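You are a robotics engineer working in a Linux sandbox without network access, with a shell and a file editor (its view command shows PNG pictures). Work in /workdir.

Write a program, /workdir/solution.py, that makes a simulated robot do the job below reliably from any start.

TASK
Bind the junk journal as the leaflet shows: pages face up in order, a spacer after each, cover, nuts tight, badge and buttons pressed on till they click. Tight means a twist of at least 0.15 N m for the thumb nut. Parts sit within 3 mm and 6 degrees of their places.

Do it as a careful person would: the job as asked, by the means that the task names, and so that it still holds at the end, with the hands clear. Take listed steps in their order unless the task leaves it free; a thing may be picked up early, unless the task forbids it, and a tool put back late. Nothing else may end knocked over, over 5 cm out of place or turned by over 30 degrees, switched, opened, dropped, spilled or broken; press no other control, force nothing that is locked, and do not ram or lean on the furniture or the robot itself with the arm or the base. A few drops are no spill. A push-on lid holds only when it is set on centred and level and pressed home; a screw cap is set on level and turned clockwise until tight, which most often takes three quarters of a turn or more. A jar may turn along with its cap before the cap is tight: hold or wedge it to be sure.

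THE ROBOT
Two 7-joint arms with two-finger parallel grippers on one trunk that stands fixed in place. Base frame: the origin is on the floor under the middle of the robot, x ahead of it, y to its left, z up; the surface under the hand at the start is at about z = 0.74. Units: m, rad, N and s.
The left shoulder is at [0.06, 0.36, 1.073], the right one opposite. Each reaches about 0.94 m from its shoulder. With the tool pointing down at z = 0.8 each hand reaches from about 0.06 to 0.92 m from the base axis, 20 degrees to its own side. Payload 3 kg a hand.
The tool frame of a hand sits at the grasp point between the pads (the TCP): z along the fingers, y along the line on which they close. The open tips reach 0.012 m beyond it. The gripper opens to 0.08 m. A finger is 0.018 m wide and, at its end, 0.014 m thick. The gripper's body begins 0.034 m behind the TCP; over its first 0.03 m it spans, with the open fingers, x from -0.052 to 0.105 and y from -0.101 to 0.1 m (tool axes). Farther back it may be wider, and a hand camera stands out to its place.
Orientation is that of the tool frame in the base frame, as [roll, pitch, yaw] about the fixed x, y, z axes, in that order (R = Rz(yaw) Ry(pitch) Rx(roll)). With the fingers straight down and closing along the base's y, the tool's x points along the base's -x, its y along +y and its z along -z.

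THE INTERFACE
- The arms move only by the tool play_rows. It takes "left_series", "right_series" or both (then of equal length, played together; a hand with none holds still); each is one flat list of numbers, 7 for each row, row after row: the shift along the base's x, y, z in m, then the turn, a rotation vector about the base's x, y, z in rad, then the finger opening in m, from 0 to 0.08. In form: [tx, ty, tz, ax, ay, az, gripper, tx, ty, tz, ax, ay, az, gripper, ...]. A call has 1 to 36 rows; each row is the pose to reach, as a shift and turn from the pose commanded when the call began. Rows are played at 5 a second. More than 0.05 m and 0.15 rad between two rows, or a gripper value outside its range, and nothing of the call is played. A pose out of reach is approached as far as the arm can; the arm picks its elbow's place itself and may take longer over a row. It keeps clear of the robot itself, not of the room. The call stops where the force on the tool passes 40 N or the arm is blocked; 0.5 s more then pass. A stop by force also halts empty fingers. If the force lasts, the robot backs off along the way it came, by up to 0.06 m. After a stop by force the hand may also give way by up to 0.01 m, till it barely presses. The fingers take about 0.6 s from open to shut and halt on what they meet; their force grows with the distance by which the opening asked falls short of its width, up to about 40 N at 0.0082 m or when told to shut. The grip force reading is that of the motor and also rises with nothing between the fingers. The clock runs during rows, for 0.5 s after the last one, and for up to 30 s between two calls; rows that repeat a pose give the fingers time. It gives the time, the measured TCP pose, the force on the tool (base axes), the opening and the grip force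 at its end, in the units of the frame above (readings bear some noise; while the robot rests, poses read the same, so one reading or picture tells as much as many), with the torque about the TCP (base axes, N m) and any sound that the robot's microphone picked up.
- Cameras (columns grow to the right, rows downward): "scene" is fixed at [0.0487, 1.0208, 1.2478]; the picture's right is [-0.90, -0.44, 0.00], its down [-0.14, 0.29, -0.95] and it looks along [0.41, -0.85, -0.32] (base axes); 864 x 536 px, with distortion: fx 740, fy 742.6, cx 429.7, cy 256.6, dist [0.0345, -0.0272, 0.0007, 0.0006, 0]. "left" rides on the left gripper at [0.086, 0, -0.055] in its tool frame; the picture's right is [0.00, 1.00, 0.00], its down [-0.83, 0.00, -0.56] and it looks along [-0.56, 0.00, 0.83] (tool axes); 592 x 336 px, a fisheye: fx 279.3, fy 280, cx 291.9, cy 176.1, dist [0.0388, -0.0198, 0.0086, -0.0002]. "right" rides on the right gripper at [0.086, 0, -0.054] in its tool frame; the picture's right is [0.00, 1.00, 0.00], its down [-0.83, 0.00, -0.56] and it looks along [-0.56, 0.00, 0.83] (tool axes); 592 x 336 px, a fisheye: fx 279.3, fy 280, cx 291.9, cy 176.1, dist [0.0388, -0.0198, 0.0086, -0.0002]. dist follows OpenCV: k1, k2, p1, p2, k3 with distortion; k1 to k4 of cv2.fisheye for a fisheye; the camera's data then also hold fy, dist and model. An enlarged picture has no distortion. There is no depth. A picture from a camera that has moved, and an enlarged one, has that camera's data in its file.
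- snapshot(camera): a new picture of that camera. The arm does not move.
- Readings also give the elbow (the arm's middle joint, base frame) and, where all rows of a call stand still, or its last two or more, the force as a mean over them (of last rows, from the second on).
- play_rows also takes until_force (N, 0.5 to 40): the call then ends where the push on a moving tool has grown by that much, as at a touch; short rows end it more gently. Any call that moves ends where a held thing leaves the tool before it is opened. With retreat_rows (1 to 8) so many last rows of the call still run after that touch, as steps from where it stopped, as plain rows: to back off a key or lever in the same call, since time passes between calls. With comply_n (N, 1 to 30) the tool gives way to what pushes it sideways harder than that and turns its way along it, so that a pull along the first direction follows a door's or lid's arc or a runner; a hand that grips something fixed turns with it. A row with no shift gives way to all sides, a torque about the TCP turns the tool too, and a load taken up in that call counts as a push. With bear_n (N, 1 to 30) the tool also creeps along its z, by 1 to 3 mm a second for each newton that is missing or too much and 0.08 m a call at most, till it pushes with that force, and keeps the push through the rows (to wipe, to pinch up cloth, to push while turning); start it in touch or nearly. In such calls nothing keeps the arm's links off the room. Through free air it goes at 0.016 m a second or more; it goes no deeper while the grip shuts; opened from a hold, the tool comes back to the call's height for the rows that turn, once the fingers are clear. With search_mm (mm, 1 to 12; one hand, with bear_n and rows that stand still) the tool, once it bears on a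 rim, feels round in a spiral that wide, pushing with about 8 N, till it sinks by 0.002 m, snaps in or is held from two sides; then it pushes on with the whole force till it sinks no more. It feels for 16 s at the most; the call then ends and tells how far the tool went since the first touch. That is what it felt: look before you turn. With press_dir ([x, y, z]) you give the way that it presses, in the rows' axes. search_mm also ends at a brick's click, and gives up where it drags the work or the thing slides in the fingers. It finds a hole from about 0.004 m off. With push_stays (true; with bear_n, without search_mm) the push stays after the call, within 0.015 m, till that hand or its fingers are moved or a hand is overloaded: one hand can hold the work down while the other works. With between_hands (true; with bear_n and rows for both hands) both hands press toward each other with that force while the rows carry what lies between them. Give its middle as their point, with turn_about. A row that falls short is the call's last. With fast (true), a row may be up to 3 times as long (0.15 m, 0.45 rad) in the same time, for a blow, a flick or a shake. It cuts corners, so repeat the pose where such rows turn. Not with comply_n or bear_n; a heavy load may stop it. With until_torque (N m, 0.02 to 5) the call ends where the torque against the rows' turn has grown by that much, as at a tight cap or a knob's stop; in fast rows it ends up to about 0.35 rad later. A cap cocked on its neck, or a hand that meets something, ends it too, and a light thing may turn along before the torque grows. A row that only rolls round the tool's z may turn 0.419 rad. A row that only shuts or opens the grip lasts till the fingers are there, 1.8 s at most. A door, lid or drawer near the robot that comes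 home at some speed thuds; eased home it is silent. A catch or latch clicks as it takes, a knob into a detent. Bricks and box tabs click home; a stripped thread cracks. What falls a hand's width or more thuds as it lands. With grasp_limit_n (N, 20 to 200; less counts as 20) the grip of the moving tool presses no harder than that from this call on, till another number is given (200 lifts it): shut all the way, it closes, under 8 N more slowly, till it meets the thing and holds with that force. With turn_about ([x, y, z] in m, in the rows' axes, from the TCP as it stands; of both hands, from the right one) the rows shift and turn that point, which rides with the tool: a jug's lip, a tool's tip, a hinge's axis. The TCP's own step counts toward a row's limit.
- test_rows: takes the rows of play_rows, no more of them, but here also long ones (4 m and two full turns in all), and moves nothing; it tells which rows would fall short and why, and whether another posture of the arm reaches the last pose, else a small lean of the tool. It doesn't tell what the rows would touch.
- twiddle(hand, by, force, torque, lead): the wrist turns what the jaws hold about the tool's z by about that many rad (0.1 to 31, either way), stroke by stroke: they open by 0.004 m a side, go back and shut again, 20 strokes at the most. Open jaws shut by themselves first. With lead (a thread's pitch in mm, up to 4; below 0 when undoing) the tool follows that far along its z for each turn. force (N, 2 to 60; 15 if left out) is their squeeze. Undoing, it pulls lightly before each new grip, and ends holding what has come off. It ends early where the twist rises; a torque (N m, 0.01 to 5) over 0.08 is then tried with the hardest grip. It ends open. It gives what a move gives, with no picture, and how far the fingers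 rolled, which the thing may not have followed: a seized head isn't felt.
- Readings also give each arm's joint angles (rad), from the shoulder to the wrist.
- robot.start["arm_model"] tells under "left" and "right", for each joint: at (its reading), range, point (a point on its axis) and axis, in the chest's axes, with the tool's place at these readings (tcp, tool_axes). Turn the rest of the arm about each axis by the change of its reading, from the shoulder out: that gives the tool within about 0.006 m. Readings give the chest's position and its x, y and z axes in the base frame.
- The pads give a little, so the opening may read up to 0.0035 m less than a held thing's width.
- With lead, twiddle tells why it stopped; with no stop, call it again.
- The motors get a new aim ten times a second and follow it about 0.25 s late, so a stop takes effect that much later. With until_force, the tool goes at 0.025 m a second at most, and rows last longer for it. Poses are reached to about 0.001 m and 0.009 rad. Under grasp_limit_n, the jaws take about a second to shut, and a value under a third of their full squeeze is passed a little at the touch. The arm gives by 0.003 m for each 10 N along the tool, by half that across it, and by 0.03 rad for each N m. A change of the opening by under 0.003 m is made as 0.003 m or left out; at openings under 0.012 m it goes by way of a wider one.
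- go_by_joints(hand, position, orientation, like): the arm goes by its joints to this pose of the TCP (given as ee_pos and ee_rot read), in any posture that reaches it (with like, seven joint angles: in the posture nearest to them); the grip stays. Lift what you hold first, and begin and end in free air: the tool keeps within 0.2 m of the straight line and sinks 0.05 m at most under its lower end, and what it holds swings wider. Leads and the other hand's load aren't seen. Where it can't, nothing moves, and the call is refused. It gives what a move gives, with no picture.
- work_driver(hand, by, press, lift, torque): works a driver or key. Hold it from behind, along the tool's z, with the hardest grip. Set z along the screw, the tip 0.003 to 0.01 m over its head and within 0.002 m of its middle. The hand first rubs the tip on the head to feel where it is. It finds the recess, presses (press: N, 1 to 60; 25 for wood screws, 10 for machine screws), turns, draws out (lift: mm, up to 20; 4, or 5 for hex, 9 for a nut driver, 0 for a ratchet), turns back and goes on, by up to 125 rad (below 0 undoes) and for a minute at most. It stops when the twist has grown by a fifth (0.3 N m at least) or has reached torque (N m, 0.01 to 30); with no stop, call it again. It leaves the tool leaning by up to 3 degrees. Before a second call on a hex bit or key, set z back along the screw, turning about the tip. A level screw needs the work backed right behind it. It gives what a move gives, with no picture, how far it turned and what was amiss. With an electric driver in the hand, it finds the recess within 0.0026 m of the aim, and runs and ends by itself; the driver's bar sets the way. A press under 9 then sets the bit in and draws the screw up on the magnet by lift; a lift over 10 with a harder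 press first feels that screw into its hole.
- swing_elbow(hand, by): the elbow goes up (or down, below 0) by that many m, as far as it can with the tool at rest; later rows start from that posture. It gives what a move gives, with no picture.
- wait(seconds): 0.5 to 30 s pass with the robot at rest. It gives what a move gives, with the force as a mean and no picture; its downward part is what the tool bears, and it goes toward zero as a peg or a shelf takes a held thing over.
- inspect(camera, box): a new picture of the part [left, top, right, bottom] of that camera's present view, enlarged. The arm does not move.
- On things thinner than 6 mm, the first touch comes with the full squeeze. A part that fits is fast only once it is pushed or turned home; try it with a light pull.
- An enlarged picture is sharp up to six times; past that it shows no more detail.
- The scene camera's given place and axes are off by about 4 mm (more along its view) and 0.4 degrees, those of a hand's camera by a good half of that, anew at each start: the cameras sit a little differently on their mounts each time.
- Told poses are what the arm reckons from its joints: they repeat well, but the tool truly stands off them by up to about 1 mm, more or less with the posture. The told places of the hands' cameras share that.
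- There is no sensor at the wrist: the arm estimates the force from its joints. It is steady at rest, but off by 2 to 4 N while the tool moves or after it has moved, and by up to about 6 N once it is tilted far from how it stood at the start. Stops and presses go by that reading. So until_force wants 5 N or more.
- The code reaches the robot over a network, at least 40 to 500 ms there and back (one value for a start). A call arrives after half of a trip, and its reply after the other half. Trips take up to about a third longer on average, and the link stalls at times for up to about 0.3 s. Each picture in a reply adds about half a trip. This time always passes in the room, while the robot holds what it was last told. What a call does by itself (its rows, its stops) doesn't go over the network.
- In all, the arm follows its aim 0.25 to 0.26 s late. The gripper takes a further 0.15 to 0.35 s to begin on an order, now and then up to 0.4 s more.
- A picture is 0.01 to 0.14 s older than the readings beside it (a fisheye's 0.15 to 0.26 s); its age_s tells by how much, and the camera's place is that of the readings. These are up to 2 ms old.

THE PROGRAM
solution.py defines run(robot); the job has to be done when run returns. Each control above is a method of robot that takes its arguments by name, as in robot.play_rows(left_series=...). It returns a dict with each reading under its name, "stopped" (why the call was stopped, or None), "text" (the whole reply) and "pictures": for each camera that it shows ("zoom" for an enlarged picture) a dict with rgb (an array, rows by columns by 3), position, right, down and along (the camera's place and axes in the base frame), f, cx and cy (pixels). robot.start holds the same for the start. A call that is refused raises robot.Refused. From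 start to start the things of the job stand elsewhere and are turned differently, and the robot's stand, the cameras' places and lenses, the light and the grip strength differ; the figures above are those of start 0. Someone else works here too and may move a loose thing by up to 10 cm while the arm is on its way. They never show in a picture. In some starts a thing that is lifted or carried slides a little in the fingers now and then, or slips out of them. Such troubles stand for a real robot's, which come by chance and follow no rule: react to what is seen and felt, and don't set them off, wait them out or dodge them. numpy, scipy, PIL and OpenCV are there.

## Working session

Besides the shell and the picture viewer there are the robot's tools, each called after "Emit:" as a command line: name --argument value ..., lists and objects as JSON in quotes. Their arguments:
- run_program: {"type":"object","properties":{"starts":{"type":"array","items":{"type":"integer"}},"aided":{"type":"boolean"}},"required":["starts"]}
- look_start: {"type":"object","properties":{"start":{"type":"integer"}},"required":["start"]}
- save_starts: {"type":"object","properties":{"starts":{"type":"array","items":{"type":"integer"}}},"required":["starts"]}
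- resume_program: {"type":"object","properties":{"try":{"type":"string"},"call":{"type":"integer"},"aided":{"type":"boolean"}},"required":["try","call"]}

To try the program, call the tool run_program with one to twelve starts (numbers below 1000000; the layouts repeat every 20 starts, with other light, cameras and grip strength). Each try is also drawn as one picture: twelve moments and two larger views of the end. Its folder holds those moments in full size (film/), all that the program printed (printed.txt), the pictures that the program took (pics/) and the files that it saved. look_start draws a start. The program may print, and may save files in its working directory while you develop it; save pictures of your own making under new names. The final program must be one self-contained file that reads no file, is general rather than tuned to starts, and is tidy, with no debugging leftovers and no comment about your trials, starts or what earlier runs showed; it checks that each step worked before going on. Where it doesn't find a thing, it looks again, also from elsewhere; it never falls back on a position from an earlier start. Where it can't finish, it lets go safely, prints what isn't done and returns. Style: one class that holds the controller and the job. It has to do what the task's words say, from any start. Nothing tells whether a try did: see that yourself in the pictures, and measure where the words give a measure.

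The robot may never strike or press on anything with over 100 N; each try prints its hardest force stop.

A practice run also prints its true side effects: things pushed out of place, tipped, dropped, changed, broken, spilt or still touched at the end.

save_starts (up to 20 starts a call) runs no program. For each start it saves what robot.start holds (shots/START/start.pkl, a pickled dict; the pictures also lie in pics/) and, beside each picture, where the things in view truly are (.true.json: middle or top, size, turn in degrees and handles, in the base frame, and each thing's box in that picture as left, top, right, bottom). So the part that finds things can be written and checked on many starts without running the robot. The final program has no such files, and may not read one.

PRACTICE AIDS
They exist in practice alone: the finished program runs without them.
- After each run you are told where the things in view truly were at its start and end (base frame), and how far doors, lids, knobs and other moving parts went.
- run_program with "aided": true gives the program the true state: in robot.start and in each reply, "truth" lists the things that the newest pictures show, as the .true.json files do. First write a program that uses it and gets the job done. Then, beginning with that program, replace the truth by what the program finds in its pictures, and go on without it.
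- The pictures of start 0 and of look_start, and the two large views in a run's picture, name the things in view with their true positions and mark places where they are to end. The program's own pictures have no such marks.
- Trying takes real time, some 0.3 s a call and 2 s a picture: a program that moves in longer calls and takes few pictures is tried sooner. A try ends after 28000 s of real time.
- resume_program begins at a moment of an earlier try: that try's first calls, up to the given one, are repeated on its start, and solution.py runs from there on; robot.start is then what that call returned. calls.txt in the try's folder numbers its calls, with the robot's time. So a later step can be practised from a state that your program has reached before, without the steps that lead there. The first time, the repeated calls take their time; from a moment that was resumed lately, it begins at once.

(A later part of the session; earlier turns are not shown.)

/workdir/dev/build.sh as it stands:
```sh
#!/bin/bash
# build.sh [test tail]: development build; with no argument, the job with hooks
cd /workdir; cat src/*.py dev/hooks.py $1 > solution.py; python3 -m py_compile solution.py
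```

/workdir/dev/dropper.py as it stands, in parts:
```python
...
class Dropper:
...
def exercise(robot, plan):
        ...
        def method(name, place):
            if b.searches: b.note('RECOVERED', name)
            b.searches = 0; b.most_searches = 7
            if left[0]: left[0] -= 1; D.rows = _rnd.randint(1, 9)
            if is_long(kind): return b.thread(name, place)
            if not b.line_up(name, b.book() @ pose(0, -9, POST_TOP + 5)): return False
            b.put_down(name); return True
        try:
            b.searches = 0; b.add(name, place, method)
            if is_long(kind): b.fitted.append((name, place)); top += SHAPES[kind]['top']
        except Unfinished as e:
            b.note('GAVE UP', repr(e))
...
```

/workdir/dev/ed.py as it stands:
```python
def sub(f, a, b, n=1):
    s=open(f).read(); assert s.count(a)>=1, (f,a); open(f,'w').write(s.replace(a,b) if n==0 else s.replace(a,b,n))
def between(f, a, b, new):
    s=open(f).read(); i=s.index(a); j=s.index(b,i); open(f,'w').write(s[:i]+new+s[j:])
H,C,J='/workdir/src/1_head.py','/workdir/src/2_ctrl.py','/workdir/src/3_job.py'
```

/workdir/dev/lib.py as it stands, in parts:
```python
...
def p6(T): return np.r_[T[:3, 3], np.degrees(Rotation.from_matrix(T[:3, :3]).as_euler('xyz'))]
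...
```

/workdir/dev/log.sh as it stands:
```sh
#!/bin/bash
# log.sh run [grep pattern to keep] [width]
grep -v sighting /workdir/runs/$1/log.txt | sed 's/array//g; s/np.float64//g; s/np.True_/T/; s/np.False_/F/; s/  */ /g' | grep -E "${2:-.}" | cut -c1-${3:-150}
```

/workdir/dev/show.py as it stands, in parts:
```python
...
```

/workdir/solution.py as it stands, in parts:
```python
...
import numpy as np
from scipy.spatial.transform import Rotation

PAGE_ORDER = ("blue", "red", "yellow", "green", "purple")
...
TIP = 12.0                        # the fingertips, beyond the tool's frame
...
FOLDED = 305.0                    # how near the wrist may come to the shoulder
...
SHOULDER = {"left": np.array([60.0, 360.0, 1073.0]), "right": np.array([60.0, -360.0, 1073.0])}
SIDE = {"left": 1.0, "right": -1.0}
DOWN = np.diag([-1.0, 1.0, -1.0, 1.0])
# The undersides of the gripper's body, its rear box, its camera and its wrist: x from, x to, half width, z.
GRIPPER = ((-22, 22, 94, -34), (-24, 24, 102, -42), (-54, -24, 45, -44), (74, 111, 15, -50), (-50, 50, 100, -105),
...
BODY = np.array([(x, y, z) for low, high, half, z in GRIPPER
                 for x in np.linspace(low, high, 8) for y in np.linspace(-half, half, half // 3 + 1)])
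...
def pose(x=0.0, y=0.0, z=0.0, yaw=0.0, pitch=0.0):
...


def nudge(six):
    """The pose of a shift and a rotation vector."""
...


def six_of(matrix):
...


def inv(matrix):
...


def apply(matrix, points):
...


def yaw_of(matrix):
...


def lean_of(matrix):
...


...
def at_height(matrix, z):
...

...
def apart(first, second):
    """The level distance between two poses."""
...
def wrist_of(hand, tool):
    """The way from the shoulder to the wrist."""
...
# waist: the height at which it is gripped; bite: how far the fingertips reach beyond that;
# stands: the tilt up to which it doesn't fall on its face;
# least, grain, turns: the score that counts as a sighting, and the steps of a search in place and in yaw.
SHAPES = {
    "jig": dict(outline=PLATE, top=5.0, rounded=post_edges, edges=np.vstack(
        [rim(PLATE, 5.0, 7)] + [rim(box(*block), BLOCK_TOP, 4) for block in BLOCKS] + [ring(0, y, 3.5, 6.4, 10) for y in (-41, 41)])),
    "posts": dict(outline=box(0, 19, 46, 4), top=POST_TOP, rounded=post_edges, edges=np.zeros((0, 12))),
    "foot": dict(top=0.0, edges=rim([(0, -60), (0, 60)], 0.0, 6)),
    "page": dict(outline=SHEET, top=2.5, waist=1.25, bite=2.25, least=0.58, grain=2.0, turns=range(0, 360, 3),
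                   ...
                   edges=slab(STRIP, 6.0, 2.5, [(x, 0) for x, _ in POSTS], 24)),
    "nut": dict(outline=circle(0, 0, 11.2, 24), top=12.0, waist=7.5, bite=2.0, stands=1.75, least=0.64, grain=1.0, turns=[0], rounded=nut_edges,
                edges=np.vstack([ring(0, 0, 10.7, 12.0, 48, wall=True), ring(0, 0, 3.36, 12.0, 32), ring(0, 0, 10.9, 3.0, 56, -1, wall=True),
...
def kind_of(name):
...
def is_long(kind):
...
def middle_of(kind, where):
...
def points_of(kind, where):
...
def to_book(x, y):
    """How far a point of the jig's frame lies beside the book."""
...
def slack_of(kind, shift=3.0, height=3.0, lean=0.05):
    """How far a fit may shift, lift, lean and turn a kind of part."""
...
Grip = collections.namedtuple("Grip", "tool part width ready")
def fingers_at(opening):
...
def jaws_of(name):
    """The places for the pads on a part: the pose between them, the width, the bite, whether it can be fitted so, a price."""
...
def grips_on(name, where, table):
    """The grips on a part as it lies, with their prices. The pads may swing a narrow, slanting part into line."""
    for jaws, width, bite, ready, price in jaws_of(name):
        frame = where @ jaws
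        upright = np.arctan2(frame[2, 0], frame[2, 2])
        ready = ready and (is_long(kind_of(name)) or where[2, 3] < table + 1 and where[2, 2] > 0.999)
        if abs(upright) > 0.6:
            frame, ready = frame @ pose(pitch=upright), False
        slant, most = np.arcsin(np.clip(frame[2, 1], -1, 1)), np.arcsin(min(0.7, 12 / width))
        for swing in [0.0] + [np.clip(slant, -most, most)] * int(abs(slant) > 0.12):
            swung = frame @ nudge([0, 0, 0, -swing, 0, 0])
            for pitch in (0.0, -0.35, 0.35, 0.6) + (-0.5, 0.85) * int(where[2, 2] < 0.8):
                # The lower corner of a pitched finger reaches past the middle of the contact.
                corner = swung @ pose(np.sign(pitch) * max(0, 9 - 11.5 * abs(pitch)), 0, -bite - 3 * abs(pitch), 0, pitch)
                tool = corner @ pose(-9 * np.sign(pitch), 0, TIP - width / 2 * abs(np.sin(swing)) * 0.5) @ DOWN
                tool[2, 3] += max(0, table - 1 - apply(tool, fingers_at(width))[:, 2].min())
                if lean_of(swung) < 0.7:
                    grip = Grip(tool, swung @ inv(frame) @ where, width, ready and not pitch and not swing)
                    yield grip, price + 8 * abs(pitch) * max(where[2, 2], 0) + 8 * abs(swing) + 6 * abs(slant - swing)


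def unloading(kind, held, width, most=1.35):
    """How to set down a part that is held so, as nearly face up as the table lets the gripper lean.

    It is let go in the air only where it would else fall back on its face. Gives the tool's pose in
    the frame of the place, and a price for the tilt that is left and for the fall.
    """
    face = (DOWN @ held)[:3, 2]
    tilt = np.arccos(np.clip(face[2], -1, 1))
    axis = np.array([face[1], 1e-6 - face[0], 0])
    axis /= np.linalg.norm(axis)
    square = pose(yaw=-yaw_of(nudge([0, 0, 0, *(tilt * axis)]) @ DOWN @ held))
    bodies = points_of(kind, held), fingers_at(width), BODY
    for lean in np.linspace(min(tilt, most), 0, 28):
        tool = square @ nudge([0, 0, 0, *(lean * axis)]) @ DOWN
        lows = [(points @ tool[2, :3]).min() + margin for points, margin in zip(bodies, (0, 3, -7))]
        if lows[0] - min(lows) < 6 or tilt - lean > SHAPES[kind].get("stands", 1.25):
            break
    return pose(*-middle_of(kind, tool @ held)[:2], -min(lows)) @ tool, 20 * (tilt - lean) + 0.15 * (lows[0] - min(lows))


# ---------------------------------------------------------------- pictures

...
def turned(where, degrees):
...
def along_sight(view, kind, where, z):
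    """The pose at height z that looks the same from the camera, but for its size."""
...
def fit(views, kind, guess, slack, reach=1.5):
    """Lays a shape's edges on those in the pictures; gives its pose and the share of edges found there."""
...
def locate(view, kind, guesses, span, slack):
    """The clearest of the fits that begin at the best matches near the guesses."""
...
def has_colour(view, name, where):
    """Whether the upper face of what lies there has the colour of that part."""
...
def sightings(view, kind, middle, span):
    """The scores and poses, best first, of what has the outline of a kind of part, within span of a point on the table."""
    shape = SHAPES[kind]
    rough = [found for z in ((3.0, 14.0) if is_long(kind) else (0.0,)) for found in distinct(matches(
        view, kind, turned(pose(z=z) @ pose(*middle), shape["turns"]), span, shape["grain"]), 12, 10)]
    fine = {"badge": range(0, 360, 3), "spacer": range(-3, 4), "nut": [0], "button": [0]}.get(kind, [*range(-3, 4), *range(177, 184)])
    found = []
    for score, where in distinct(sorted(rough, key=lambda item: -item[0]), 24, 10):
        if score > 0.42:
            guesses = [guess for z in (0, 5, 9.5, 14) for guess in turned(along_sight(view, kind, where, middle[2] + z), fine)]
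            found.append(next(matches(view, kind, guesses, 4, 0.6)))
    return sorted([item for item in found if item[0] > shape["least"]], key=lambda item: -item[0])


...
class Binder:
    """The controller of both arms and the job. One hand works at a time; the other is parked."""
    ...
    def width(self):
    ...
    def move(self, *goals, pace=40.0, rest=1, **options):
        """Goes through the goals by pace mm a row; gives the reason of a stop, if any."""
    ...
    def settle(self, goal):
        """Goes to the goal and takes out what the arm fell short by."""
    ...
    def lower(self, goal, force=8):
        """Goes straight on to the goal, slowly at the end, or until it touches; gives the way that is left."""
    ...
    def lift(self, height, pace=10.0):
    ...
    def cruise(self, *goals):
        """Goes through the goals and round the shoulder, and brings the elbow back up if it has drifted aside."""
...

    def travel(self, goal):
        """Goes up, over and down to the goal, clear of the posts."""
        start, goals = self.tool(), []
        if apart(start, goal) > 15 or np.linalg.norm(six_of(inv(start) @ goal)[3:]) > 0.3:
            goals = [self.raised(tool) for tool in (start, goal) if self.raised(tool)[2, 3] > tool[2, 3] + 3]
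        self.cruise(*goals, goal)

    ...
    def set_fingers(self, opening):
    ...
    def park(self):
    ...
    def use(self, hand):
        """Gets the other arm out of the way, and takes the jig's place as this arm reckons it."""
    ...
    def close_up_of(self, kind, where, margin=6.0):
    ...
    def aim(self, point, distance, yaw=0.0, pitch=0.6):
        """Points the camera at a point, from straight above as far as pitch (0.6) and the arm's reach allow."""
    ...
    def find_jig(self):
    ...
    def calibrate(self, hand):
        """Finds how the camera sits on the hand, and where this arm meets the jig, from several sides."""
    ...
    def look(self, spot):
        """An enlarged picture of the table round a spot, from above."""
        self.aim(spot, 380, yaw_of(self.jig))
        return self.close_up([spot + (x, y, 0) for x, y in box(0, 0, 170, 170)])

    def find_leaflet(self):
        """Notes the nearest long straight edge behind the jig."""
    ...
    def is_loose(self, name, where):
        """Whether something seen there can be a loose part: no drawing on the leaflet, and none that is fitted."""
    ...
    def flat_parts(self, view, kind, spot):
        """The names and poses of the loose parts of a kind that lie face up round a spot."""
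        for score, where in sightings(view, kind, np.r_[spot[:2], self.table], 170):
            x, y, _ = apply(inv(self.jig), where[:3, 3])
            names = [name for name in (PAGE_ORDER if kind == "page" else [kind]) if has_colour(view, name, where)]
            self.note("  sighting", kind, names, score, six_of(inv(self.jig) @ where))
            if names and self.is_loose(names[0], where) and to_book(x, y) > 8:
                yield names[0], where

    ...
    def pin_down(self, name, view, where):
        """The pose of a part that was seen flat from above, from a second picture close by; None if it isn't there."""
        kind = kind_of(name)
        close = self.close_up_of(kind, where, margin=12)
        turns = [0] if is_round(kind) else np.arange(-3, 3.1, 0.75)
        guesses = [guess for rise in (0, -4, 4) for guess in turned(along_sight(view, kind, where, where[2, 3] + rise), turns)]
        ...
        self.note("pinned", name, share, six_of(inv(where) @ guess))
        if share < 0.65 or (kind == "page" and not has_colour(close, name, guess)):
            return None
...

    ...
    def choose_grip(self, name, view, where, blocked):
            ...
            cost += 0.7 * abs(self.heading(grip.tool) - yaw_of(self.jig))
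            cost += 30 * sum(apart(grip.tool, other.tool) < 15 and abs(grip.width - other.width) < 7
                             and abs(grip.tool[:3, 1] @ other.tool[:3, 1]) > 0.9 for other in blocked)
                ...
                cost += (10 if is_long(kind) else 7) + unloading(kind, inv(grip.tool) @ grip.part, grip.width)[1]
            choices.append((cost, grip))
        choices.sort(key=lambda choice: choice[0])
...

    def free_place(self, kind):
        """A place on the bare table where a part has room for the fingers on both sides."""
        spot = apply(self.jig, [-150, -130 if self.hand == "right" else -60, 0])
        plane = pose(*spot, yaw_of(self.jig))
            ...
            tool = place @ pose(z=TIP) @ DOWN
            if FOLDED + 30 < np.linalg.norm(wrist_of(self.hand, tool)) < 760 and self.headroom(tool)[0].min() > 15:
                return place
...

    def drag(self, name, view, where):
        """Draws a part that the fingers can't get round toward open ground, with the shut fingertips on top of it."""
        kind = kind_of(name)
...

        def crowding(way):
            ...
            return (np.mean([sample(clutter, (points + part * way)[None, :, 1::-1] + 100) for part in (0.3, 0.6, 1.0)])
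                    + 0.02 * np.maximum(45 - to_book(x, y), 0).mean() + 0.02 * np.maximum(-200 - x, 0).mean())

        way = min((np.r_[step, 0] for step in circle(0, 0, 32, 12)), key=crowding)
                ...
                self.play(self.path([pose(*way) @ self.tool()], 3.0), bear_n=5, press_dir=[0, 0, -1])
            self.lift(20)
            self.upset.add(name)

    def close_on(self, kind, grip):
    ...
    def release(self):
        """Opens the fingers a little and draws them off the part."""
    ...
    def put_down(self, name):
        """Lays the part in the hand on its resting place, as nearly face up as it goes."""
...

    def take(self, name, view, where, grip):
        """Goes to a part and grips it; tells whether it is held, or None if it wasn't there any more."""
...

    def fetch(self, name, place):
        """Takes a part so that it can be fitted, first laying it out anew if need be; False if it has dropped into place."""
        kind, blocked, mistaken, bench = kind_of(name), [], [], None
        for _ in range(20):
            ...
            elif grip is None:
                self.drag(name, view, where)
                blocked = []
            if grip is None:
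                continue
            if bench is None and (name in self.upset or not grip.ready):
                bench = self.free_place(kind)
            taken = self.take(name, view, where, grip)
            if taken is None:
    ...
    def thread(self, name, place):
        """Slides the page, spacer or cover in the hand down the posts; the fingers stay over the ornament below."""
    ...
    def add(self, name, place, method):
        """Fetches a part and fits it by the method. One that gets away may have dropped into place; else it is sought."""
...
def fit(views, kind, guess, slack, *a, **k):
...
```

```bash
cd /workdir; dev/log.sh 022_start507 "." 190 | grep -v elbow | awk '/===== yellow/{c++} c>=1' | head -24; echo; dev/log.sh 022_start504 "." 170 | grep -v -E "posts|jig" | awk '/===== cover/{c++} c>=1' | head -48
```

```text
[240 v35] ===== yellow
[243 v36] grip (([ 28.24, 141.93, 25. , 0. , 0. , -0.01]), ((56.0), True)) 1.78 52 [0]
[247 v37] pinned yellow 0.99 [-0.32 0.67 0.02 0. 0. -0.01]
[255 v37] left over 0.56
[256 v37] width 54.8 37.2
[260 v37] PLAY left {} [ 0.28 -1.67 100.8 0.21 -0.29 -0.26] F [0.7, 1.0, 1.2] w 0.0 stopped in row 8 (left hand): the held thing left the tool; the commanded pose is now the measured one Non
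[260 v37] SLIPPED [ 0.28 -1.67 100.8 0. -0.01 -0. ] stopped in row 8 (left hand): the held thing left the tool; the commanded pose is now the measured one
[265 v38] posts [ 0.67 -0.37 -0. 0. 0. 0. ] 0.85
[265 v38] seen? yellow [-0.02 0.25 -0.04 -0.01 0.03 -0.06] 0.34 0.18
[265 v38] ===== yellow
[274 v40] suspect yellow [ 17.85 -41.74 8.47 -1.32 -0. -0. ] 0.53 11.71 True
[287 v42] scrutinized yellow [ 12.47 -35.17 -18.84 0. 2.02 -2.41] 79.94 [0.57 0.43 0.52] 0.47
[291 v43] suspect yellow [-4.05 28.31 14.27 -1.42 -0. -0. ] 0.43 -2.43 True
[291 v44] suspect yellow [-18.08 -15.19 63.53 0. -3.09 0.58] 0.51 11.47 False
[291 v45] suspect yellow [ 5.42 66.47 8.21 3.14 0. 0.01] 0.9 67.54 True
[309 v47] scrutinized yellow [ 5.39 66.36 8.79 3.14 0.01 -0.01] 179.71 [0.86 0.96 0.96] 200.27
[309 v47] grip (([ 5.37, 76.8 , 14.47, -0.47, 0.47, 1.52]), (52, False)) 49.16 3 [0]
[327 v48] left over 9.23
[333 v50] suspect yellow [ 5.84 66.66 8.65 3.14 0. 0.01] 0.99 74.08 True
[346 v52] scrutinized yellow [ 5.79 66.65 9.01 -3.13 -0. 0.01] 179.23 [0.91 0.7 0.96] 170.13
[346 v52] grip (([ 5.81, 77.15, 14.79, -0.46, 0.48, 1.52]), (52, False)) 78.96 4 [0]
[362 v52] left over 8.91
[367 v54] suspect yellow [ 5.51 67.37 8.3 3.14 -0. 0. ] 1.0 74.9 True
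[381 v56] scrutinized yellow [ 5.42 67.35 8.53 3.14 -0. -0.01] 179.64 [0.96 0.99 1. ] 222.44

[579 v71] ===== cover
[584 v71] elbow left 56.18 343.74 [ 0.01 -0.74 -0.25 2.86 -0.2 1.02 -0.07]
[587 v71] elbow right 15.66 736.83 [ 0.1 0.68 -0.17 1.16 0.07 1.9 -0.07]
[587 v72] grip (([ 44.31, -217.94, 25. , 0. , 0. , -0.03]), ((56.0), True)) 0.22 56 [0]
[592 v72] elbow right 21.75 567.48 [ 0.14 0.49 -0.14 2.16 0.13 0.51 -0.07]
[592 v73] pinned cover 0.98 [-0.29 0.06 -0.33 -0. 0. 0. ]
[596 v73] left over -0.58
[598 v73] width 55.0 26.1
[603 v73] elbow right 14.15 560.49 [ 0.5 0.41 -0.11 2.18 0.09 0.55 0.32]
[603 v74] held [ -0.27 0.49 -10.09 0.97 0.13 0.13] 0.93 0.75
[609 v75] held [ -0.28 0.49 -10.08 0.96 0.14 0.13] 0.93 0.76
[611 v75] down at 65.02 62.5
[617 v75] elbow right 13.24 560.14 [ 0.5 0.42 -0.1 2.19 0.09 0.53 0.32]
[617 v76] seen? cover [-0.02 -0.17 -1.21 0.38 0.11 -0.23] 0.93 0.72
[617 v76] ===== nut
[620 v76] elbow right 3.79 551.77 [ 0.24 0.05 -0.26 2.09 -0. 1.6 -0.02]
[623 v77] elbow right 8.24 600.61 [ 0.32 0.19 -0.16 1.9 0.12 1.65 0.13]
[623 v78] grip (([ -98.47, -110.04, 17.5 , 0. , 0. , -1.05]), ((22.4), True)) 1.33 83 [0]
[628 v78] elbow right 18.91 438.22 [ 0.44 0.27 -0.18 2.6 0.17 0.28 1.16]
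[628 v79] pinned nut 0.94 [-0.15 -0.02 0.01 -0. 0. -0. ]
[636 v79] left over 0.5
[638 v79] width 21.6 27.1
[643 v79] elbow right 1.77 606.15 [ 0.38 0.49 0.01 2.01 -0.02 0.64 0.41]
[643 v80] held [ 0.14 0.53 -18.12 -0.11 0.26 0. ] 0.97 0.73
[649 v81] held [ 0.04 0.46 -18.11 -0.35 0.48 0. ] 0.98 0.73
[652 v81] down at 71.1 66.5
[699 v81] twiddle 0.22 [-0.01 -1.09 18.2 0. 0.01 -0.58] : 10.001 strokes: 5
[744 v81] twiddle 0.22 [ 0.19 -1.58 18.2 -0. 0.01 -1.17] : 10.001 strokes: 4
[788 v81] twiddle 0.22 [ 0.88 -0.48 18.5 -0. 0. -1.74] : 10.001 strokes: 4
[840 v81] twiddle 0.22 [-0.42 -0.59 17.9 -0. 0. 0.31] : 7.871 strokes: 5 stopped: the twist at the wrist rose to the torque asked for
[857 v81] twiddle 0.22 [ 0.28 -0.68 19.9 -0. 0. 0.19] : 0.035 strokes: 2 stopped: the twist at the wrist rose to the torque asked for
[864 v81] elbow right 2.42 561.4 [ 0.36 0.42 0.02 2.18 -0.02 0.55 0.4 ]
[864 v82] seen? nut [-0.58 -0. -0.53 -0.02 0.03 0.01] 0.91 0.66
[864 v82] ===== nut
[868 v82] elbow right 2.19 525.18 [-0.01 -0.04 -0.21 2.19 -0.13 1.57 -0.18]
[868 v83] grip (([-179.88, -324.63, 22.5 , 0. , 0. , -0.87]), ((22.314761237255098), F)) 7.98 102 [0]
[871 v83] elbow right 0.29 548.94 [ 0.17 0.04 -0.02 2.1 0.09 1.6 0.13]
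[875 v84] elbow right 9.73 361.81 [-0.13 0.12 -0.17 2.84 0.13 0.18 0.46]
[875 v85] pinned nut 0.97 [-0.28 0.22 -5. 0. 0.01 -0. ]
[884 v85] left over -0.0
[886 v85] width 21.7 27.0
[887 v85] put down [-180.08 -120.33 17.5 0. 0. -0. ] 0.0
[890 v85] elbow right 6.08 359.4 [ 0.17 0.19 0.06 2.85 -0.07 0.1 0.31]
[899 v85] elbow right 0.49 521.87 [ 0.11 -0.04 0.07 2.2 0.1 1.58 0.14]
[899 v86] grip (([-179. , -119.6 , 22.5 , 0. , 0. , -0.52]), ((22.4), F)) 7.58 108 [0]
[902 v86] elbow right 0.9 548.39 [0.09 0.04 0.06 2.11 0.09 1.59 0.13]
[905 v87] elbow right 6.8 358.05 [ 0.09 0.11 0.15 2.85 -0.07 0.18 0.83]
[905 v88] pinned nut 0.98 [-0.17 0.38 -4.99 0.01 0. -0. ]
```

```bash
cd /workdir; python3 dev/show.py scale=0.8 cols=3 raw=1 022_start507:48,49,51,52,84,124
```

```text
(no output)
```

View /workdir/dev/v.png

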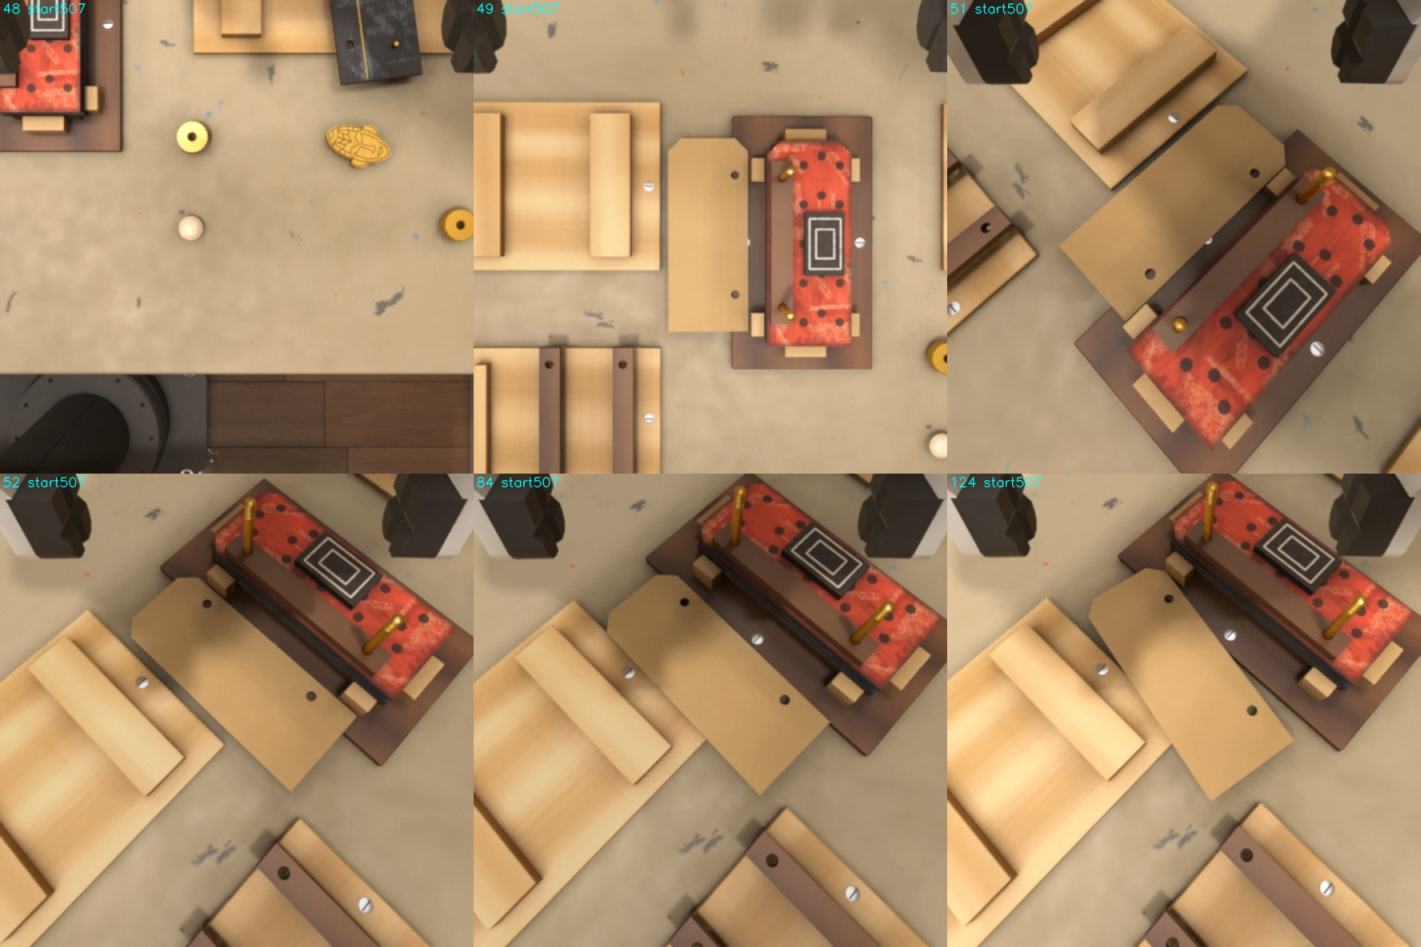

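```bash
cd /workdir; for s in 500 502 503 506 509 510 511; do echo "== $s"; dev/log.sh 022_start$s "=====|grip|pinned|put down|SLIP" 120 | grep -B3 "put down" | grep -v "^--" | grep -E "grip|pinned"; done; echo; dev/log.sh 022_start505 "." 170 | grep -v elbow | grep -E "^\[(2[89]|3[0-9]|62|63|64)[0-9] " | cut -c1-160
```

```text
== 500
[579 v80] pinned nut 0.97 [-0.41 0.36 0.01 0. 0.01 -0. ]
[595 v81] grip (([-59.7 , 74.32, 22.5 , 0. , 0. , 1.57]), ((22.4), F)) 10.47 33 [0]
[603 v83] pinned nut 0.83 [-0.27 -0. -5. -0.01 0.01 0. ]
[866 v90] grip (([-186.34, -76.8 , 22.5 , 0. , 0. , -0.52]), ((22.4), F)) 7.45 117 [0]
[871 v92] pinned nut 0.96 [-1.33 -0.28 -5. 0.01 0.01 -0. ]
[1174 v107] grip (([ -95.57, -411.25, 14. , 0. , 0. , -0.58]), ((31.0), True)) 1.61 110 [0]
[1178 v108] pinned badge 0.98 [-0.04 -0.15 -0.01 -0.01 0.02 0.02]
== 502
[603 v83] pinned nut 0.06 [ 2.67 1.44 13. 0. 0. 0. ]
[608 v84] grip (([-199.57, -410.83, 22.5 , 0. , 0. , -0.52]), ((22.4), F)) 7.44 75 [0]
[616 v86] pinned nut 0.95 [-0.23 -0.71 -4.99 -0. 0. 0. ]
[889 v94] grip (([-211.38, 30.62, 22.5 , 0. , 0. , -0. ]), ((22.4), F)) 7.18 117 [0]
[895 v96] pinned nut 0.96 [-1.71 1.2 -5. 0.01 0.01 -0. ]
[1153 v103] grip (([-196.96, -82.58, 14. , 0. , 0. , -0.04]), ((45.69507973976645), False)) 7.29 113 [0]
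[1160 v105] pinned badge 0.93 [-0.98 -0.11 -0.02 -0. 0.02 -0.01]
== 503
[615 v75] grip (([-190.11, -246.81, 18.81, 0.12, 0.34, -0.69]), ((22.314761237255098), False)) 10.34 51 [0]
[622 v77] pinned nut 0.96 [-0.26 -0.52 0.01 0. -0. -0. ]
[1172 v92] grip (([ 11.84, -76.22, 15.31, 0.26, -0.28, 1.47]), ((40.86851522613685), False)) 12.83 16 [0]
[1184 v94] pinned badge 0.99 [ 0.14 -0.85 0.03 0.01 -0. 0.02]
== 506
[1125 v89] grip (([ -67.94, -117.44, 14. , 0. , 0. , -0.96]), ((45.69507973976645), False)) 7.75 75 [0]
[1134 v91] pinned badge 0.94 [ 0.34 -0.86 -0.02 -0.01 0.02 0.02]
[1262 v102] grip (([-203.54, -258.75, 14.31, -0.12, 0.34, 0.69]), ((16.935309867559674), False)) 11.45 29 [0]
[1271 v104] pinned button 1.0 [-0.02 -0.3 0.01 0. 0. -0. ]
[1296 v105] grip (([-111. , -148.4, 13. , 0. , 0. , -0. ]), ((17.0), True)) 0.2 109 [0]
[1300 v106] pinned button 1.0 [-0.23 -0.66 0.01 0. -0. -0. ]
== 509
[1030 v83] grip (([-95.14, -97.55, 14. , 0. , 0. , 0.23]), ((45.69507973976645), False)) 8.89 63 [0]
[1037 v85] pinned badge 0.94 [ 0.16 0.21 -0.02 -0.01 -0.01 -0.01]
== 510
[1219 v109] grip (([ 20.8 , -67.04, 14.31, 0.27, 0.27, -1.55]), ((17.0), False)) 17.85 13 [0]
[1226 v111] pinned button 1.0 [-0. -0.12 -0. 0.01 0. 0. ]
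== 511
[1192 v96] grip (([-185.6 , -296.65, 15.31, 0.02, 0.35, -0.09]), ((30.84731519447786), False)) 9.93 39 [0]
[1200 v98] pinned badge 0.87 [ 0.4 0.54 -0.01 0.01 -0.02 -0.03]
[1316 v108] grip (([ -71.4 , -161.08, 13. , 0. , 0. , -0.35]), ((16.935309867559674), True)) 0.42 111 [0]
[1321 v109] pinned button 1.0 [ 0.45 -0.36 0. -0. -0. -0. ]

[283 v37] left over -0.55
[284 v37] width 54.9 23.7
[289 v38] held [ 0.11 0.38 -10.69 -0.02 -0.25 -0.08] 0.97 0.81
[294 v39] held [ 0.11 0.37 -10.7 -0.02 -0.24 -0.07] 0.96 0.81
[299 v40] held [ 0.11 0.37 -10.7 -0.03 -0.23 -0.06] 0.96 0.8
[303 v40] down at 38.7 37.0
[308 v41] posts [-0.27 0.45 -0. -0. 0. 0. ] 0.84
[308 v41] seen? yellow [ 0.5 -0.38 -0.23 0.03 0.09 0.12] 0.84 0.63
[308 v41] ===== spacer
[312 v42] grip (([-123.01, 188.33, 18. , 0. , 0. , 0.01]), ((14.0), True)) 0.88 33 [0]
[316 v43] pinned spacer 0.99 [-1.28 0.01 0.07 -0. 0. 0. ]
[324 v43] PLAY left {'until_force': 8} [-123.63 188.37 26. -0.03 0.17 1.15] F [-0.6, -1.9, 2.4] w 22.3 stopped in row 5 (left hand): the force on the tool passe
[326 v43] left over 7.91
[330 v44] grip (([-159.63, 187.97, 18. , 0. , 0. , 0.01]), ((14.0), False)) 18.35 33 [0]
[338 v46] pinned spacer 1.0 [ 0.11 0.24 0.36 -0. 0. 0. ]
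[347 v46] left over 7.63
[352 v47] grip (([-88.63, 188.78, 18. , 0. , 0. , 0.01]), ((14.0), False)) 16.49 33 [0]
[356 v48] pinned spacer 1.0 [-0.63 -0.45 0.28 -0. 0.01 0. ]
[366 v48] left over 7.82
[370 v49] grip (([-180.55, 187.36, 18. , 0. , 0. , 0.01]), ((14.0), False)) 18.89 33 [0]
[375 v50] pinned spacer 1.0 [ 0.21 0.46 0.23 -0. 0. 0. ]
[381 v50] left over -0.12
[383 v50] width 13.0 23.8
[384 v50] put down [-205.39 -120.03 12.87 -0. 0. -0.01] 0.0
[624 v79] pinned spacer 0.66 [ 2.32 1.08 -11.88 0.01 -0.05 0.05]
[632 v79] left over 0.49
[634 v79] PLAY right {} [ 97.32 -43.9 18.61 0.09 -2.92 0.88] F [-2.4, 1.0, -0.6] w 0.0 stopped in row 1 (right hand): the force on the tool passed its limit at 
[636 v79] width 0.0 0.1
```

```bash
cd /workdir; grep -v elbow runs/022_start505/log.txt | sed 's/array//g; s/np.float64//g; s/  */ /g' | grep -E "^\[(59|60|61|62|63|64|65|66)[0-9] " | cut -c1-130;  grep -v elbow runs/022_start502/log.txt | sed 's/array//g; s/np.float64//g; s/  */ /g' | grep -E "^\[(59|60)[0-9] " | cut -c1-130; cat runs/022*/log.txt | grep pinned | awk '{print $4, int($5*20)/20}' | sort | uniq -c | awk '{printf "%s:%s×%s  ", $2,$3,$1}'; python3 dev/show.py scale=0.7 cols=4 raw=1 022_start505:77,78,79 022_start502:83
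```

```text
[590 v72] left over -0.06
[592 v72] width 54.9 24.0
[597 v73] held [ 0.27 0.41 -11.03 1.33 -0.34 -0.1 ] 0.95 0.81
[603 v74] held [ 0.25 0.39 -11.02 1.36 -0.34 -0.1 ] 0.96 0.81
[605 v75] held [ 0.26 0.39 -11.03 1.38 -0.34 -0.09] 0.96 0.81
[608 v75] down at 54.67 54.0
[613 v76] posts [ 0.01 0.06 -0. -0. 0. 0. ] 0.86
[613 v76] seen? purple [-0.16 0.27 -0.78 0.23 0.09 -0.53] 0.94 0.72
[613 v76] ===== spacer
[616 v77] sighting spacer ['spacer'] 0.54 [ 39.78 -43.91 14. 0. 0. -0.04]
[616 v77] grip (([ 95.74, -45.88, 27. , 0. , 0. , -0.04]), ((14.0), False)) 19.15 5 [0]
[624 v79] pinned spacer 0.66 [ 2.32 1.08 -11.88 0.01 -0.05 0.05]
[632 v79] left over 0.49
[634 v79] PLAY right {} [ 97.32 -43.9 18.61 0.09 -2.92 0.88] F [-2.4, 1.0, -0.6] w 0.0 stopped in row 1 (right hand): the force on
[636 v79] width 0.0 0.1
[651 v81] sighting spacer ['spacer'] 0.62 [-124.87 125.99 9.5 0. 0. -0. ]
[651 v81] sighting spacer ['spacer'] 0.53 [-8.93 21.13 0. 0. 0. 0.03]
[651 v81] grip (([-124.87, 125.99, 22.5 , 0. , 0. , -0. ]), ((14.0), True)) 4.38 37 [0]
[655 v82] pinned spacer 0.99 [ 0.26 -0.1 4.68 -0. 0. 0. ]
[664 v82] left over -0.19
[666 v82] width 13.0 24.6
[592 v80] touch -0.57
[593 v80] ===== nut
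[596 v81] sighting nut ['nut'] 0.83 [-166.63 -327.39 0. 0. 0. -0. ]
[598 v82] sighting nut ['nut'] 0.87 [-166.03 -327.99 0. 0. 0. -0. ]
[598 v82] grip (([-166.03, -327.99, 17.5 , 0. , 0. , -1.05]), ((22.4), True)) 1.65 86 [0]
[603 v83] pinned nut 0.06 [ 2.67 1.44 13. 0. 0. 0. ]
[608 v84] sighting nut ['nut'] 0.82 [-199.57 -410.83 5. 0. 0. -0. ]
[608 v84] grip (([-199.57, -410.83, 22.5 , 0. , 0. , -0.52]), ((22.4), np.False_)) 7.44 75 [0]
badge:0.85×1  badge:0.9×4  badge:0.95×16  badge:1×1  blue:0.95×2  blue:1×10  button:0.95×2  button:1×24  cover:0.95×11  green:0.95×3  green:1×8  nut:0.05×1  nut:0.8×1  nut:0.9×12  nut:0.95×16  nut:1×1  purple:0.95×1  purple:1×10  red:0.95×9  red:1×3  spacer:0.65×1  spacer:0.95×48  spacer:1×20  yellow:0.95×11  yellow:1×1  
```

View /workdir/dev/v.png

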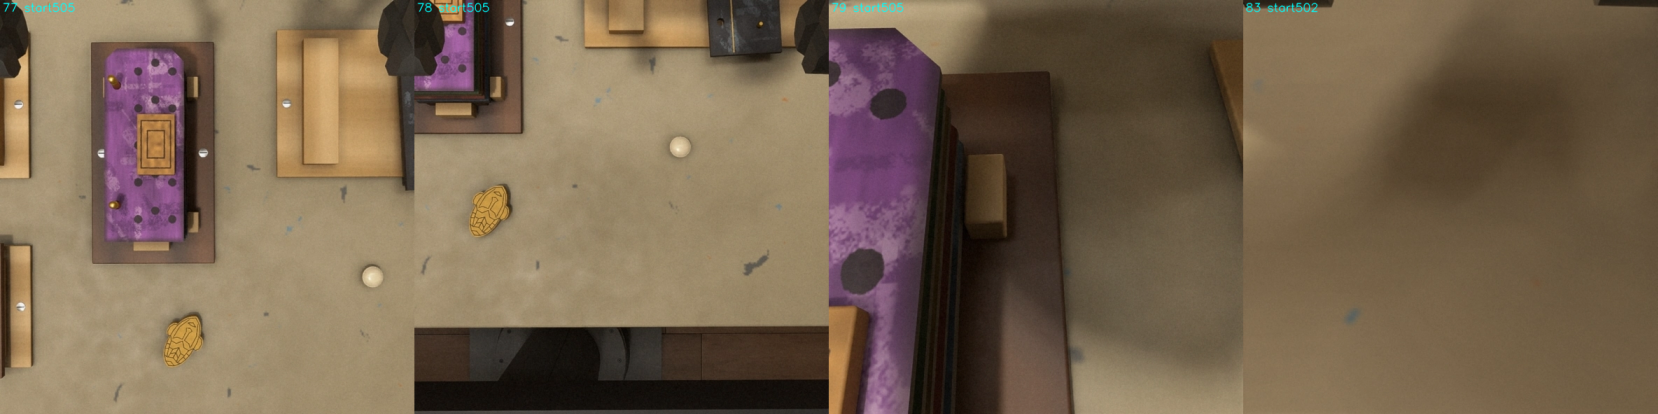

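```bash
cd /workdir; cp -r src old/src_022; cat > dev/e3.py <<'EOF'
from ed import *
sub(H, "from scipy.spatial.transform import Rotation\n", "from scipy.spatial.distance import cdist\nfrom scipy.spatial.transform import Rotation\n")
sub(H, 'SIDE = {"left": 1.0, "right": -1.0}\n', 'SIDE = {"left": 1.0, "right": -1.0}\nOTHER = {"left": "right", "right": "left"}\n')
sub(H, "# stands: the tilt up to which it doesn't fall on its face;\n", "")
sub(H, " stands=1.75,", "")
sub(H, "for z in (0, 5, 9.5, 14) for guess in turned(along_sight(view, kind, where, middle[2] + z), fine)]",
       "for z in ((0, 5, 9.5, 14) if is_long(kind) else (0,))\n                       for guess in turned(along_sight(view, kind, where, middle[2] + z), fine)]")
sub(H, """        frame = where @ jaws
        upright""", """        frame = where @ jaws
        if jaws[2, 3] > SHAPES[kind_of(name)]["top"] and where[2, 2] < 0:
            continue
        upright""")
between(H, "def unloading(", "# ---------------------------------------------------------------- pictures", '''def is_backward(held):
    """Whether a part that is held so turns its face away from the gripper."""
    return held[2, 2] > 0.65


def counter_grip(name, held, width):
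    """The grip by its face for a second hand on a part that is held so, in the part's frame."""
    holder = apply(inv(held), np.vstack([fingers_at(width), BODY]))
    choices = []
    for jaws, span, bite, _, price in jaws_of(name):
        tool = jaws @ pose(z=TIP - bite) @ DOWN
        if jaws[2, 2] > 0.9 and jaws[2, 3] < SHAPES[kind_of(name)]["top"]:
            gap = cdist(holder, apply(tool, np.vstack([fingers_at(span), BODY]))).min()
            crossing = 0 if is_long(kind_of(name)) else abs(held[1, :3] @ tool[:3, 1])
            choices.append((price - 3 * min(gap, 8) + 40 * crossing - held[0, :3] @ tool[:3, 0], Grip(tool, np.eye(4), span, False)))
    return min(choices, key=lambda choice: choice[0])[1]


def unloading(kind, held, width, most=1.35):
    """How to set down a part that is held so, as nearly face up as the table lets the gripper lean.

    Gives the tool's pose in the frame of the place, and the tilt that is left.
    """
    face = (DOWN @ held)[:3, 2]
    tilt = np.arccos(np.clip(face[2], -1, 1))
    axis = np.array([face[1], 1e-6 - face[0], 0])
    axis /= np.linalg.norm(axis)
    square = pose(yaw=-yaw_of(nudge([0, 0, 0, *(tilt * axis)]) @ DOWN @ held))
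    bodies = points_of(kind, held), fingers_at(width), BODY
    for lean in np.linspace(min(tilt, most), 0, 28):
        tool = square @ nudge([0, 0, 0, *(lean * axis)]) @ DOWN
        lows = [(points @ tool[2, :3]).min() + margin for points, margin in zip(bodies, (0, 3, -7))]
        if lows[0] - min(lows) < 6:
            break
    return pose(*-middle_of(kind, tool @ held)[:2], -min(lows)) @ tool, tilt - lean


''')
sub(J, "if names and self.is_loose(names[0], where) and to_book(x, y) > 8:", "if names and self.is_loose(names[0], where) and to_book(x, y) > (20 if is_long(kind) else 8):")
sub(J, "if share < 0.65 or (kind == \"page\" and not has_colour(close", "if share < 0.75 or (kind == \"page\" and not has_colour(close")
between(J, "            cost += 30 * sum(apart(grip.tool", "            choices.append((cost, grip))", '''            cost += sum(40 * np.exp(-apart(grip.tool, other.tool) / 35) for other in blocked
                        if abs(grip.width - other.width) < 7 and abs(grip.tool[:3, 1] @ other.tool[:3, 1]) > 0.9)
            held = inv(grip.tool) @ grip.part
            if is_backward(held):
                cost += 25 + 10 * lean_of(held)
            elif not grip.ready:
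                cost += (10 if is_long(kind) else 7) + 20 * unloading(kind, held, grip.width)[1]
''')
sub(J, '''    def free_place(self, kind):
        """A place on the bare table where a part has room for the fingers on both sides."""
        spot = apply(self.jig, [-150, -130 if self.hand == "right" else -60, 0])''',
'''    def free_place(self, kind, hands):
        """A place on the bare table, in reach of these hands, where a part has room for the fingers on both sides."""
        spot = apply(self.jig, [-150, -60 if "left" in hands else -130, 0])''')
sub(J, "            if FOLDED + 30 < np.linalg.norm(wrist_of(self.hand, tool)) < 760 and self.headroom",
       "            if all(FOLDED + 30 < np.linalg.norm(wrist_of(hand, tool)) < 760 for hand in hands) and self.headroom")
sub(J, '''    def drag(self, name, view, where):
        """Draws a part that the fingers can't get round toward open ground, with the shut fingertips on top of it."""''',
'''    def drag(self, name, view, where, tried):
        """Draws a part that the fingers can't get round toward open ground, by the shut fingertips on its top; gives the way."""''')
sub(J, "+ 0.02 * np.maximum(-200 - x, 0).mean())", "+ 0.02 * np.maximum(-200 - x, 0).mean()\n                    + sum(np.linalg.norm(way - other) < 26 for other in tried))")
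sub(J, """            self.lift(20)
            self.upset.add(name)
""", """            self.lift(20)
        return way
""")
sub(J, "kind, blocked, mistaken, bench = kind_of(name), [], [], None", "kind, blocked, mistaken, dragged, bench = kind_of(name), [], [], [], None")
sub(J, "                self.drag(name, view, where)\n", "                dragged.append(self.drag(name, view, where, dragged))\n")
sub(J, """            if bench is None and (name in self.upset or not grip.ready):
                bench = self.free_place(kind)
""", """            backward = is_backward(inv(grip.tool) @ grip.part)
            if bench is None and (name in self.upset or not grip.ready):
                bench = self.free_place(kind, list(SIDE) if backward else [self.hand])
""")
sub(J, """                    return True
                self.put_down(name)
""", """                    return True
                if backward:
                    self.hand_over(name)
                self.put_down(name)
""")
sub(J, "    def take(self, name, view, where, grip):", '''    def hand_over(self, name):
        """Passes a part that is held by its back to the other hand, and parks the hand that is left empty."""
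        kind, giver, held = kind_of(name), self.hand, self.held
        grip = counter_grip(name, held, self.grip_width)
        axes = [held[2, :3] - grip.tool[:3, 2], held[0, :3] + grip.tool[:3, 0]]
        facing = Rotation.align_vectors([(0, -SIDE[giver], 0), (-1, 0, 0)], axes, weights=(100, 1))[0].as_rotvec()
        spot = pose(max(self.jig[0, 3] - 130, 430), self.jig[1, 3] - 100, self.table + 200)
        self.cruise(at_height(self.tool(), spot[2, 3] - 60), spot @ nudge([0, 0, 0, *facing]) @ inv(held))
        part = self.tool() @ held
        self.note("HANDOVER", giver, six_of(inv(spot) @ part), six_of(grip.tool @ DOWN), grip.width, np.array(self.reading[self.hand + "_joint angles"]))

        self.hand, self.held, self.opening = OTHER[giver], None, grip.width + 12
        self.cruise(part @ grip.tool @ pose(z=-90))
        views = []
        for back in (55, 20):
            self.settle(part @ grip.tool @ pose(z=-back))
            view = self.close_up_of(kind, part, margin=10)
            views.append(dict(view, camera=inv(part) @ view["camera"], tool=inv(part) @ view["tool"]))
        rough, _ = locate(views[-1], kind, [pose(z=z) for z in (0, 2, -2)], 6, slack_of(kind))
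        error, share = fit(views, kind, rough, slack_of(kind), reach=1.0)
        self.note("  sighted", six_of(error), share, np.array(self.reading[self.hand + "_joint angles"]))
        if share > 0.6:
            part = part @ error
        self.settle(part @ grip.tool @ pose(z=-12))
        left = self.lower(part @ grip.tool, force=6)
        self.set_fingers(0.0)
        self.note("  width", left, self.width(), six_of(inv(part @ grip.tool) @ self.tool()), self.reading["stopped"])
        if left < 2 and abs(self.width() - grip.width) < 4:
            held, self.grip_width, self.hand = inv(self.tool()) @ part, self.width(), giver
        self.set_fingers(min(self.width() + 12, 80.0))
        self.move(self.tool() @ pose(z=-70), pace=10.0)
        self.use(OTHER[self.hand])
        self.held, self.opening = held, 0.0
        self.cruise(spot @ DOWN)

    def take(self, name, view, where, grip):''')
sub(J, '''        self.aim(spot, 380, yaw_of(self.jig))
''', '''        self.aim(spot, 380, yaw_of(self.jig))
        self.untwist()
''')
sub(C, "    def travel(self, goal):", '''    def untwist(self):
        """In free air: takes the arm back to its first posture if the shoulder has wound itself up."""
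        joints = self.hand + "_joint angles"
        if abs(self.reading[joints][2]) > 1.2:
            self.note("UNTWIST", np.array(self.reading[joints]))
            with contextlib.suppress(self.robot.Refused):
                self.reading = self.robot.go_by_joints(hand=self.hand, position=self.reading[self.hand + "_ee_pos"],
                                                       orientation=self.reading[self.hand + "_ee_rot"], like=self.robot.start[joints])
            self.note("   now", np.array(self.reading[joints]), self.reading["t"], self.reading["stopped"])

    def travel(self, goal):''')
EOF
cd dev && python3 e3.py; cd ..; cat > dev/t_flip.py <<'EOF'

def flip(b, name):
    """lays a part face down: the handover believes that it is held by its back"""
    kind = kind_of(name); top = SHAPES[kind]['top']
    b.resting_place = b.bench
    b.held = b.held @ nudge([0, 0, top, np.pi, 0, 0])
    old = globals()['fit']
    def blind(views, k, g, *a, **o): return g, 0.0
    globals()['fit'] = blind
    try: b.hand_over(name)
    finally: globals()['fit'] = old
    b.put_down(name); b.upset.add(name)
def run(robot):
    b = Binder(robot); D = b.robot = Dropper(robot, b)
    b.find_jig()
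    for hand in ('right', 'left'): b.calibrate(hand)
    b.find_leaflet()
    for name in ('red', 'nut', 'badge', 'button', 'cover'):
        kind = kind_of(name); b.searches = 0; b.most_searches = 6
        try:
            b.note('=====', name); b.use('right'); b.bench = b.free_place(kind, list(SIDE))
            b.fetch(name, pose(z=20)); flip(b, name); b.note('FLIPPED')
            b.fetch(name, pose(z=20)); b.note('RECOVERED', name)
            if name == 'red': b.thread(name, pose(z=20)); b.fitted.append((name, pose(z=20)))
            else: b.put_down(name)
        except (Unfinished, Slipped, robot.Refused) as e:
            b.note('GAVE UP', repr(e))
            if b.held is not None: b.release()
    b.park()
EOF
dev/build.sh "dev/dropper.py dev/t_flip.py"; python3 dev/names.py solution.py | grep -v "unused local"; cat > dev/t_cg.py <<'EOF'
exec(open('/workdir/dev/lib.py').read())
for name in ('red','nut','badge','button','cover'):
    kind=kind_of(name); w=pose(0,0,9)@nudge([0,0,0,np.pi,0,0]); seen=0
    for g,c in sorted(grips_on(name,w,0),key=lambda x:x[1])[:40:13]:
        held=inv(g.tool)@g.part; t=counter_grip(name,held,g.width); print(name,is_backward(held),p6(inv(held)),g.width,'->',p6(t.tool@DOWN),t.width)
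EOF
python3 dev/t_cg.py
```

```text
unused globals ['_', '_time', 'exercise', 'run']
unknown attrs {'note'} never read {'__init__', 'bind'}
red True [ 0.   0.  -8.5  0.   0.  -0. ] 56.0 -> [ 50.  -0.  11.   0.   0. 180.] 56.000000000000014
red True [ -9.36  -0.    -9.81  -0.   -20.05  -0.  ] 56.0 -> [ 50.  -0.  11.   0.   0. 180.] 56.000000000000014
red True [ 10.64  -0.    -9.81   0.    20.05 180.  ] 56.000000000000014 -> [-50.   0.  11.   0.   0.   0.] 56.0
red True [-51.45  -0.    -9.69   0.    34.38  -0.  ] 56.0 -> [  0.   0.  11.   0.   0. 180.] 56.000000000000014
nut True [ 0.   0.  -2.5  0.   0.  90. ] 22.4 -> [ 0.   0.  17.5  0.   0.   0. ] 22.4
nut True [  0.11  -0.63  -4.36   0.   -20.05 -80.  ] 22.314761237255098 -> [ 0.   0.  17.5  0.   0.  10. ] 22.314761237255098
nut True [   0.11    0.63   -4.36    0.     20.05 -100.  ] 22.314761237255098 -> [  0.    0.   17.5   0.    0.  -10. ] 22.314761237255098
nut True [   0.5     1.36   -4.99    0.     34.38 -110.  ] 22.314761237255098 -> [  0.    0.   17.5   0.    0.  -20. ] 22.314761237255098
badge True [ 0.  0. -6.  0.  0. 90.] 46.4 -> [ 0.  0. 14.  0.  0.  0.] 31.0
badge True [  0.11  -0.63  -7.31   0.   -20.05 -80.  ] 45.695079739766456 -> [-0.13  0.74 14.    0.    0.   10.  ] 30.84731519447786
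badge True [   0.11    0.63   -7.31    0.     20.05 -100.  ] 45.69507973976645 -> [ -0.13  -0.74  14.     0.     0.   -10.  ] 30.84731519447786
badge True [   0.5     1.36   -7.19    0.     34.38 -110.  ] 43.602427823153896 -> [ -0.46  -1.27  14.     0.     0.   -20.  ] 30.199715578935717
button True [ 0.  0. -8.  0.  0. 90.] 17.0 -> [ 0.  0. 13.  0.  0.  0.] 17.0
button True [  0.11  -0.63  -9.31   0.   -20.05 -80.  ] 16.935309867559674 -> [ 0. -0. 13.  0.  0. 10.] 16.935309867559674
button True [   0.11    0.63   -9.31    0.     20.05 -100.  ] 16.935309867559674 -> [  0.   0.  13.   0.   0. -10.] 16.935309867559674
button True [   0.5     1.36   -9.19    0.     34.38 -110.  ] 16.935309867559674 -> [  0.   0.  13.   0.   0. -20.] 16.935309867559674
cover True [ 0.  0. -7.  0.  0. -0.] 56.0 -> [ 50.  -0.  11.   0.   0. 180.] 56.000000000000014
cover True [ -9.36   0.    -8.31  -0.   -20.05  -0.  ] 56.0 -> [ 50.  -0.  11.   0.   0. 180.] 56.000000000000014
cover True [ 10.64  -0.    -8.31   0.    20.05 180.  ] 56.000000000000014 -> [-50.   0.  11.   0.   0.   0.] 56.0
cover True [-51.45  -0.    -8.19   0.    34.38  -0.  ] 56.0 -> [  0.   0.  11.   0.   0. 180.] 56.000000000000014
```

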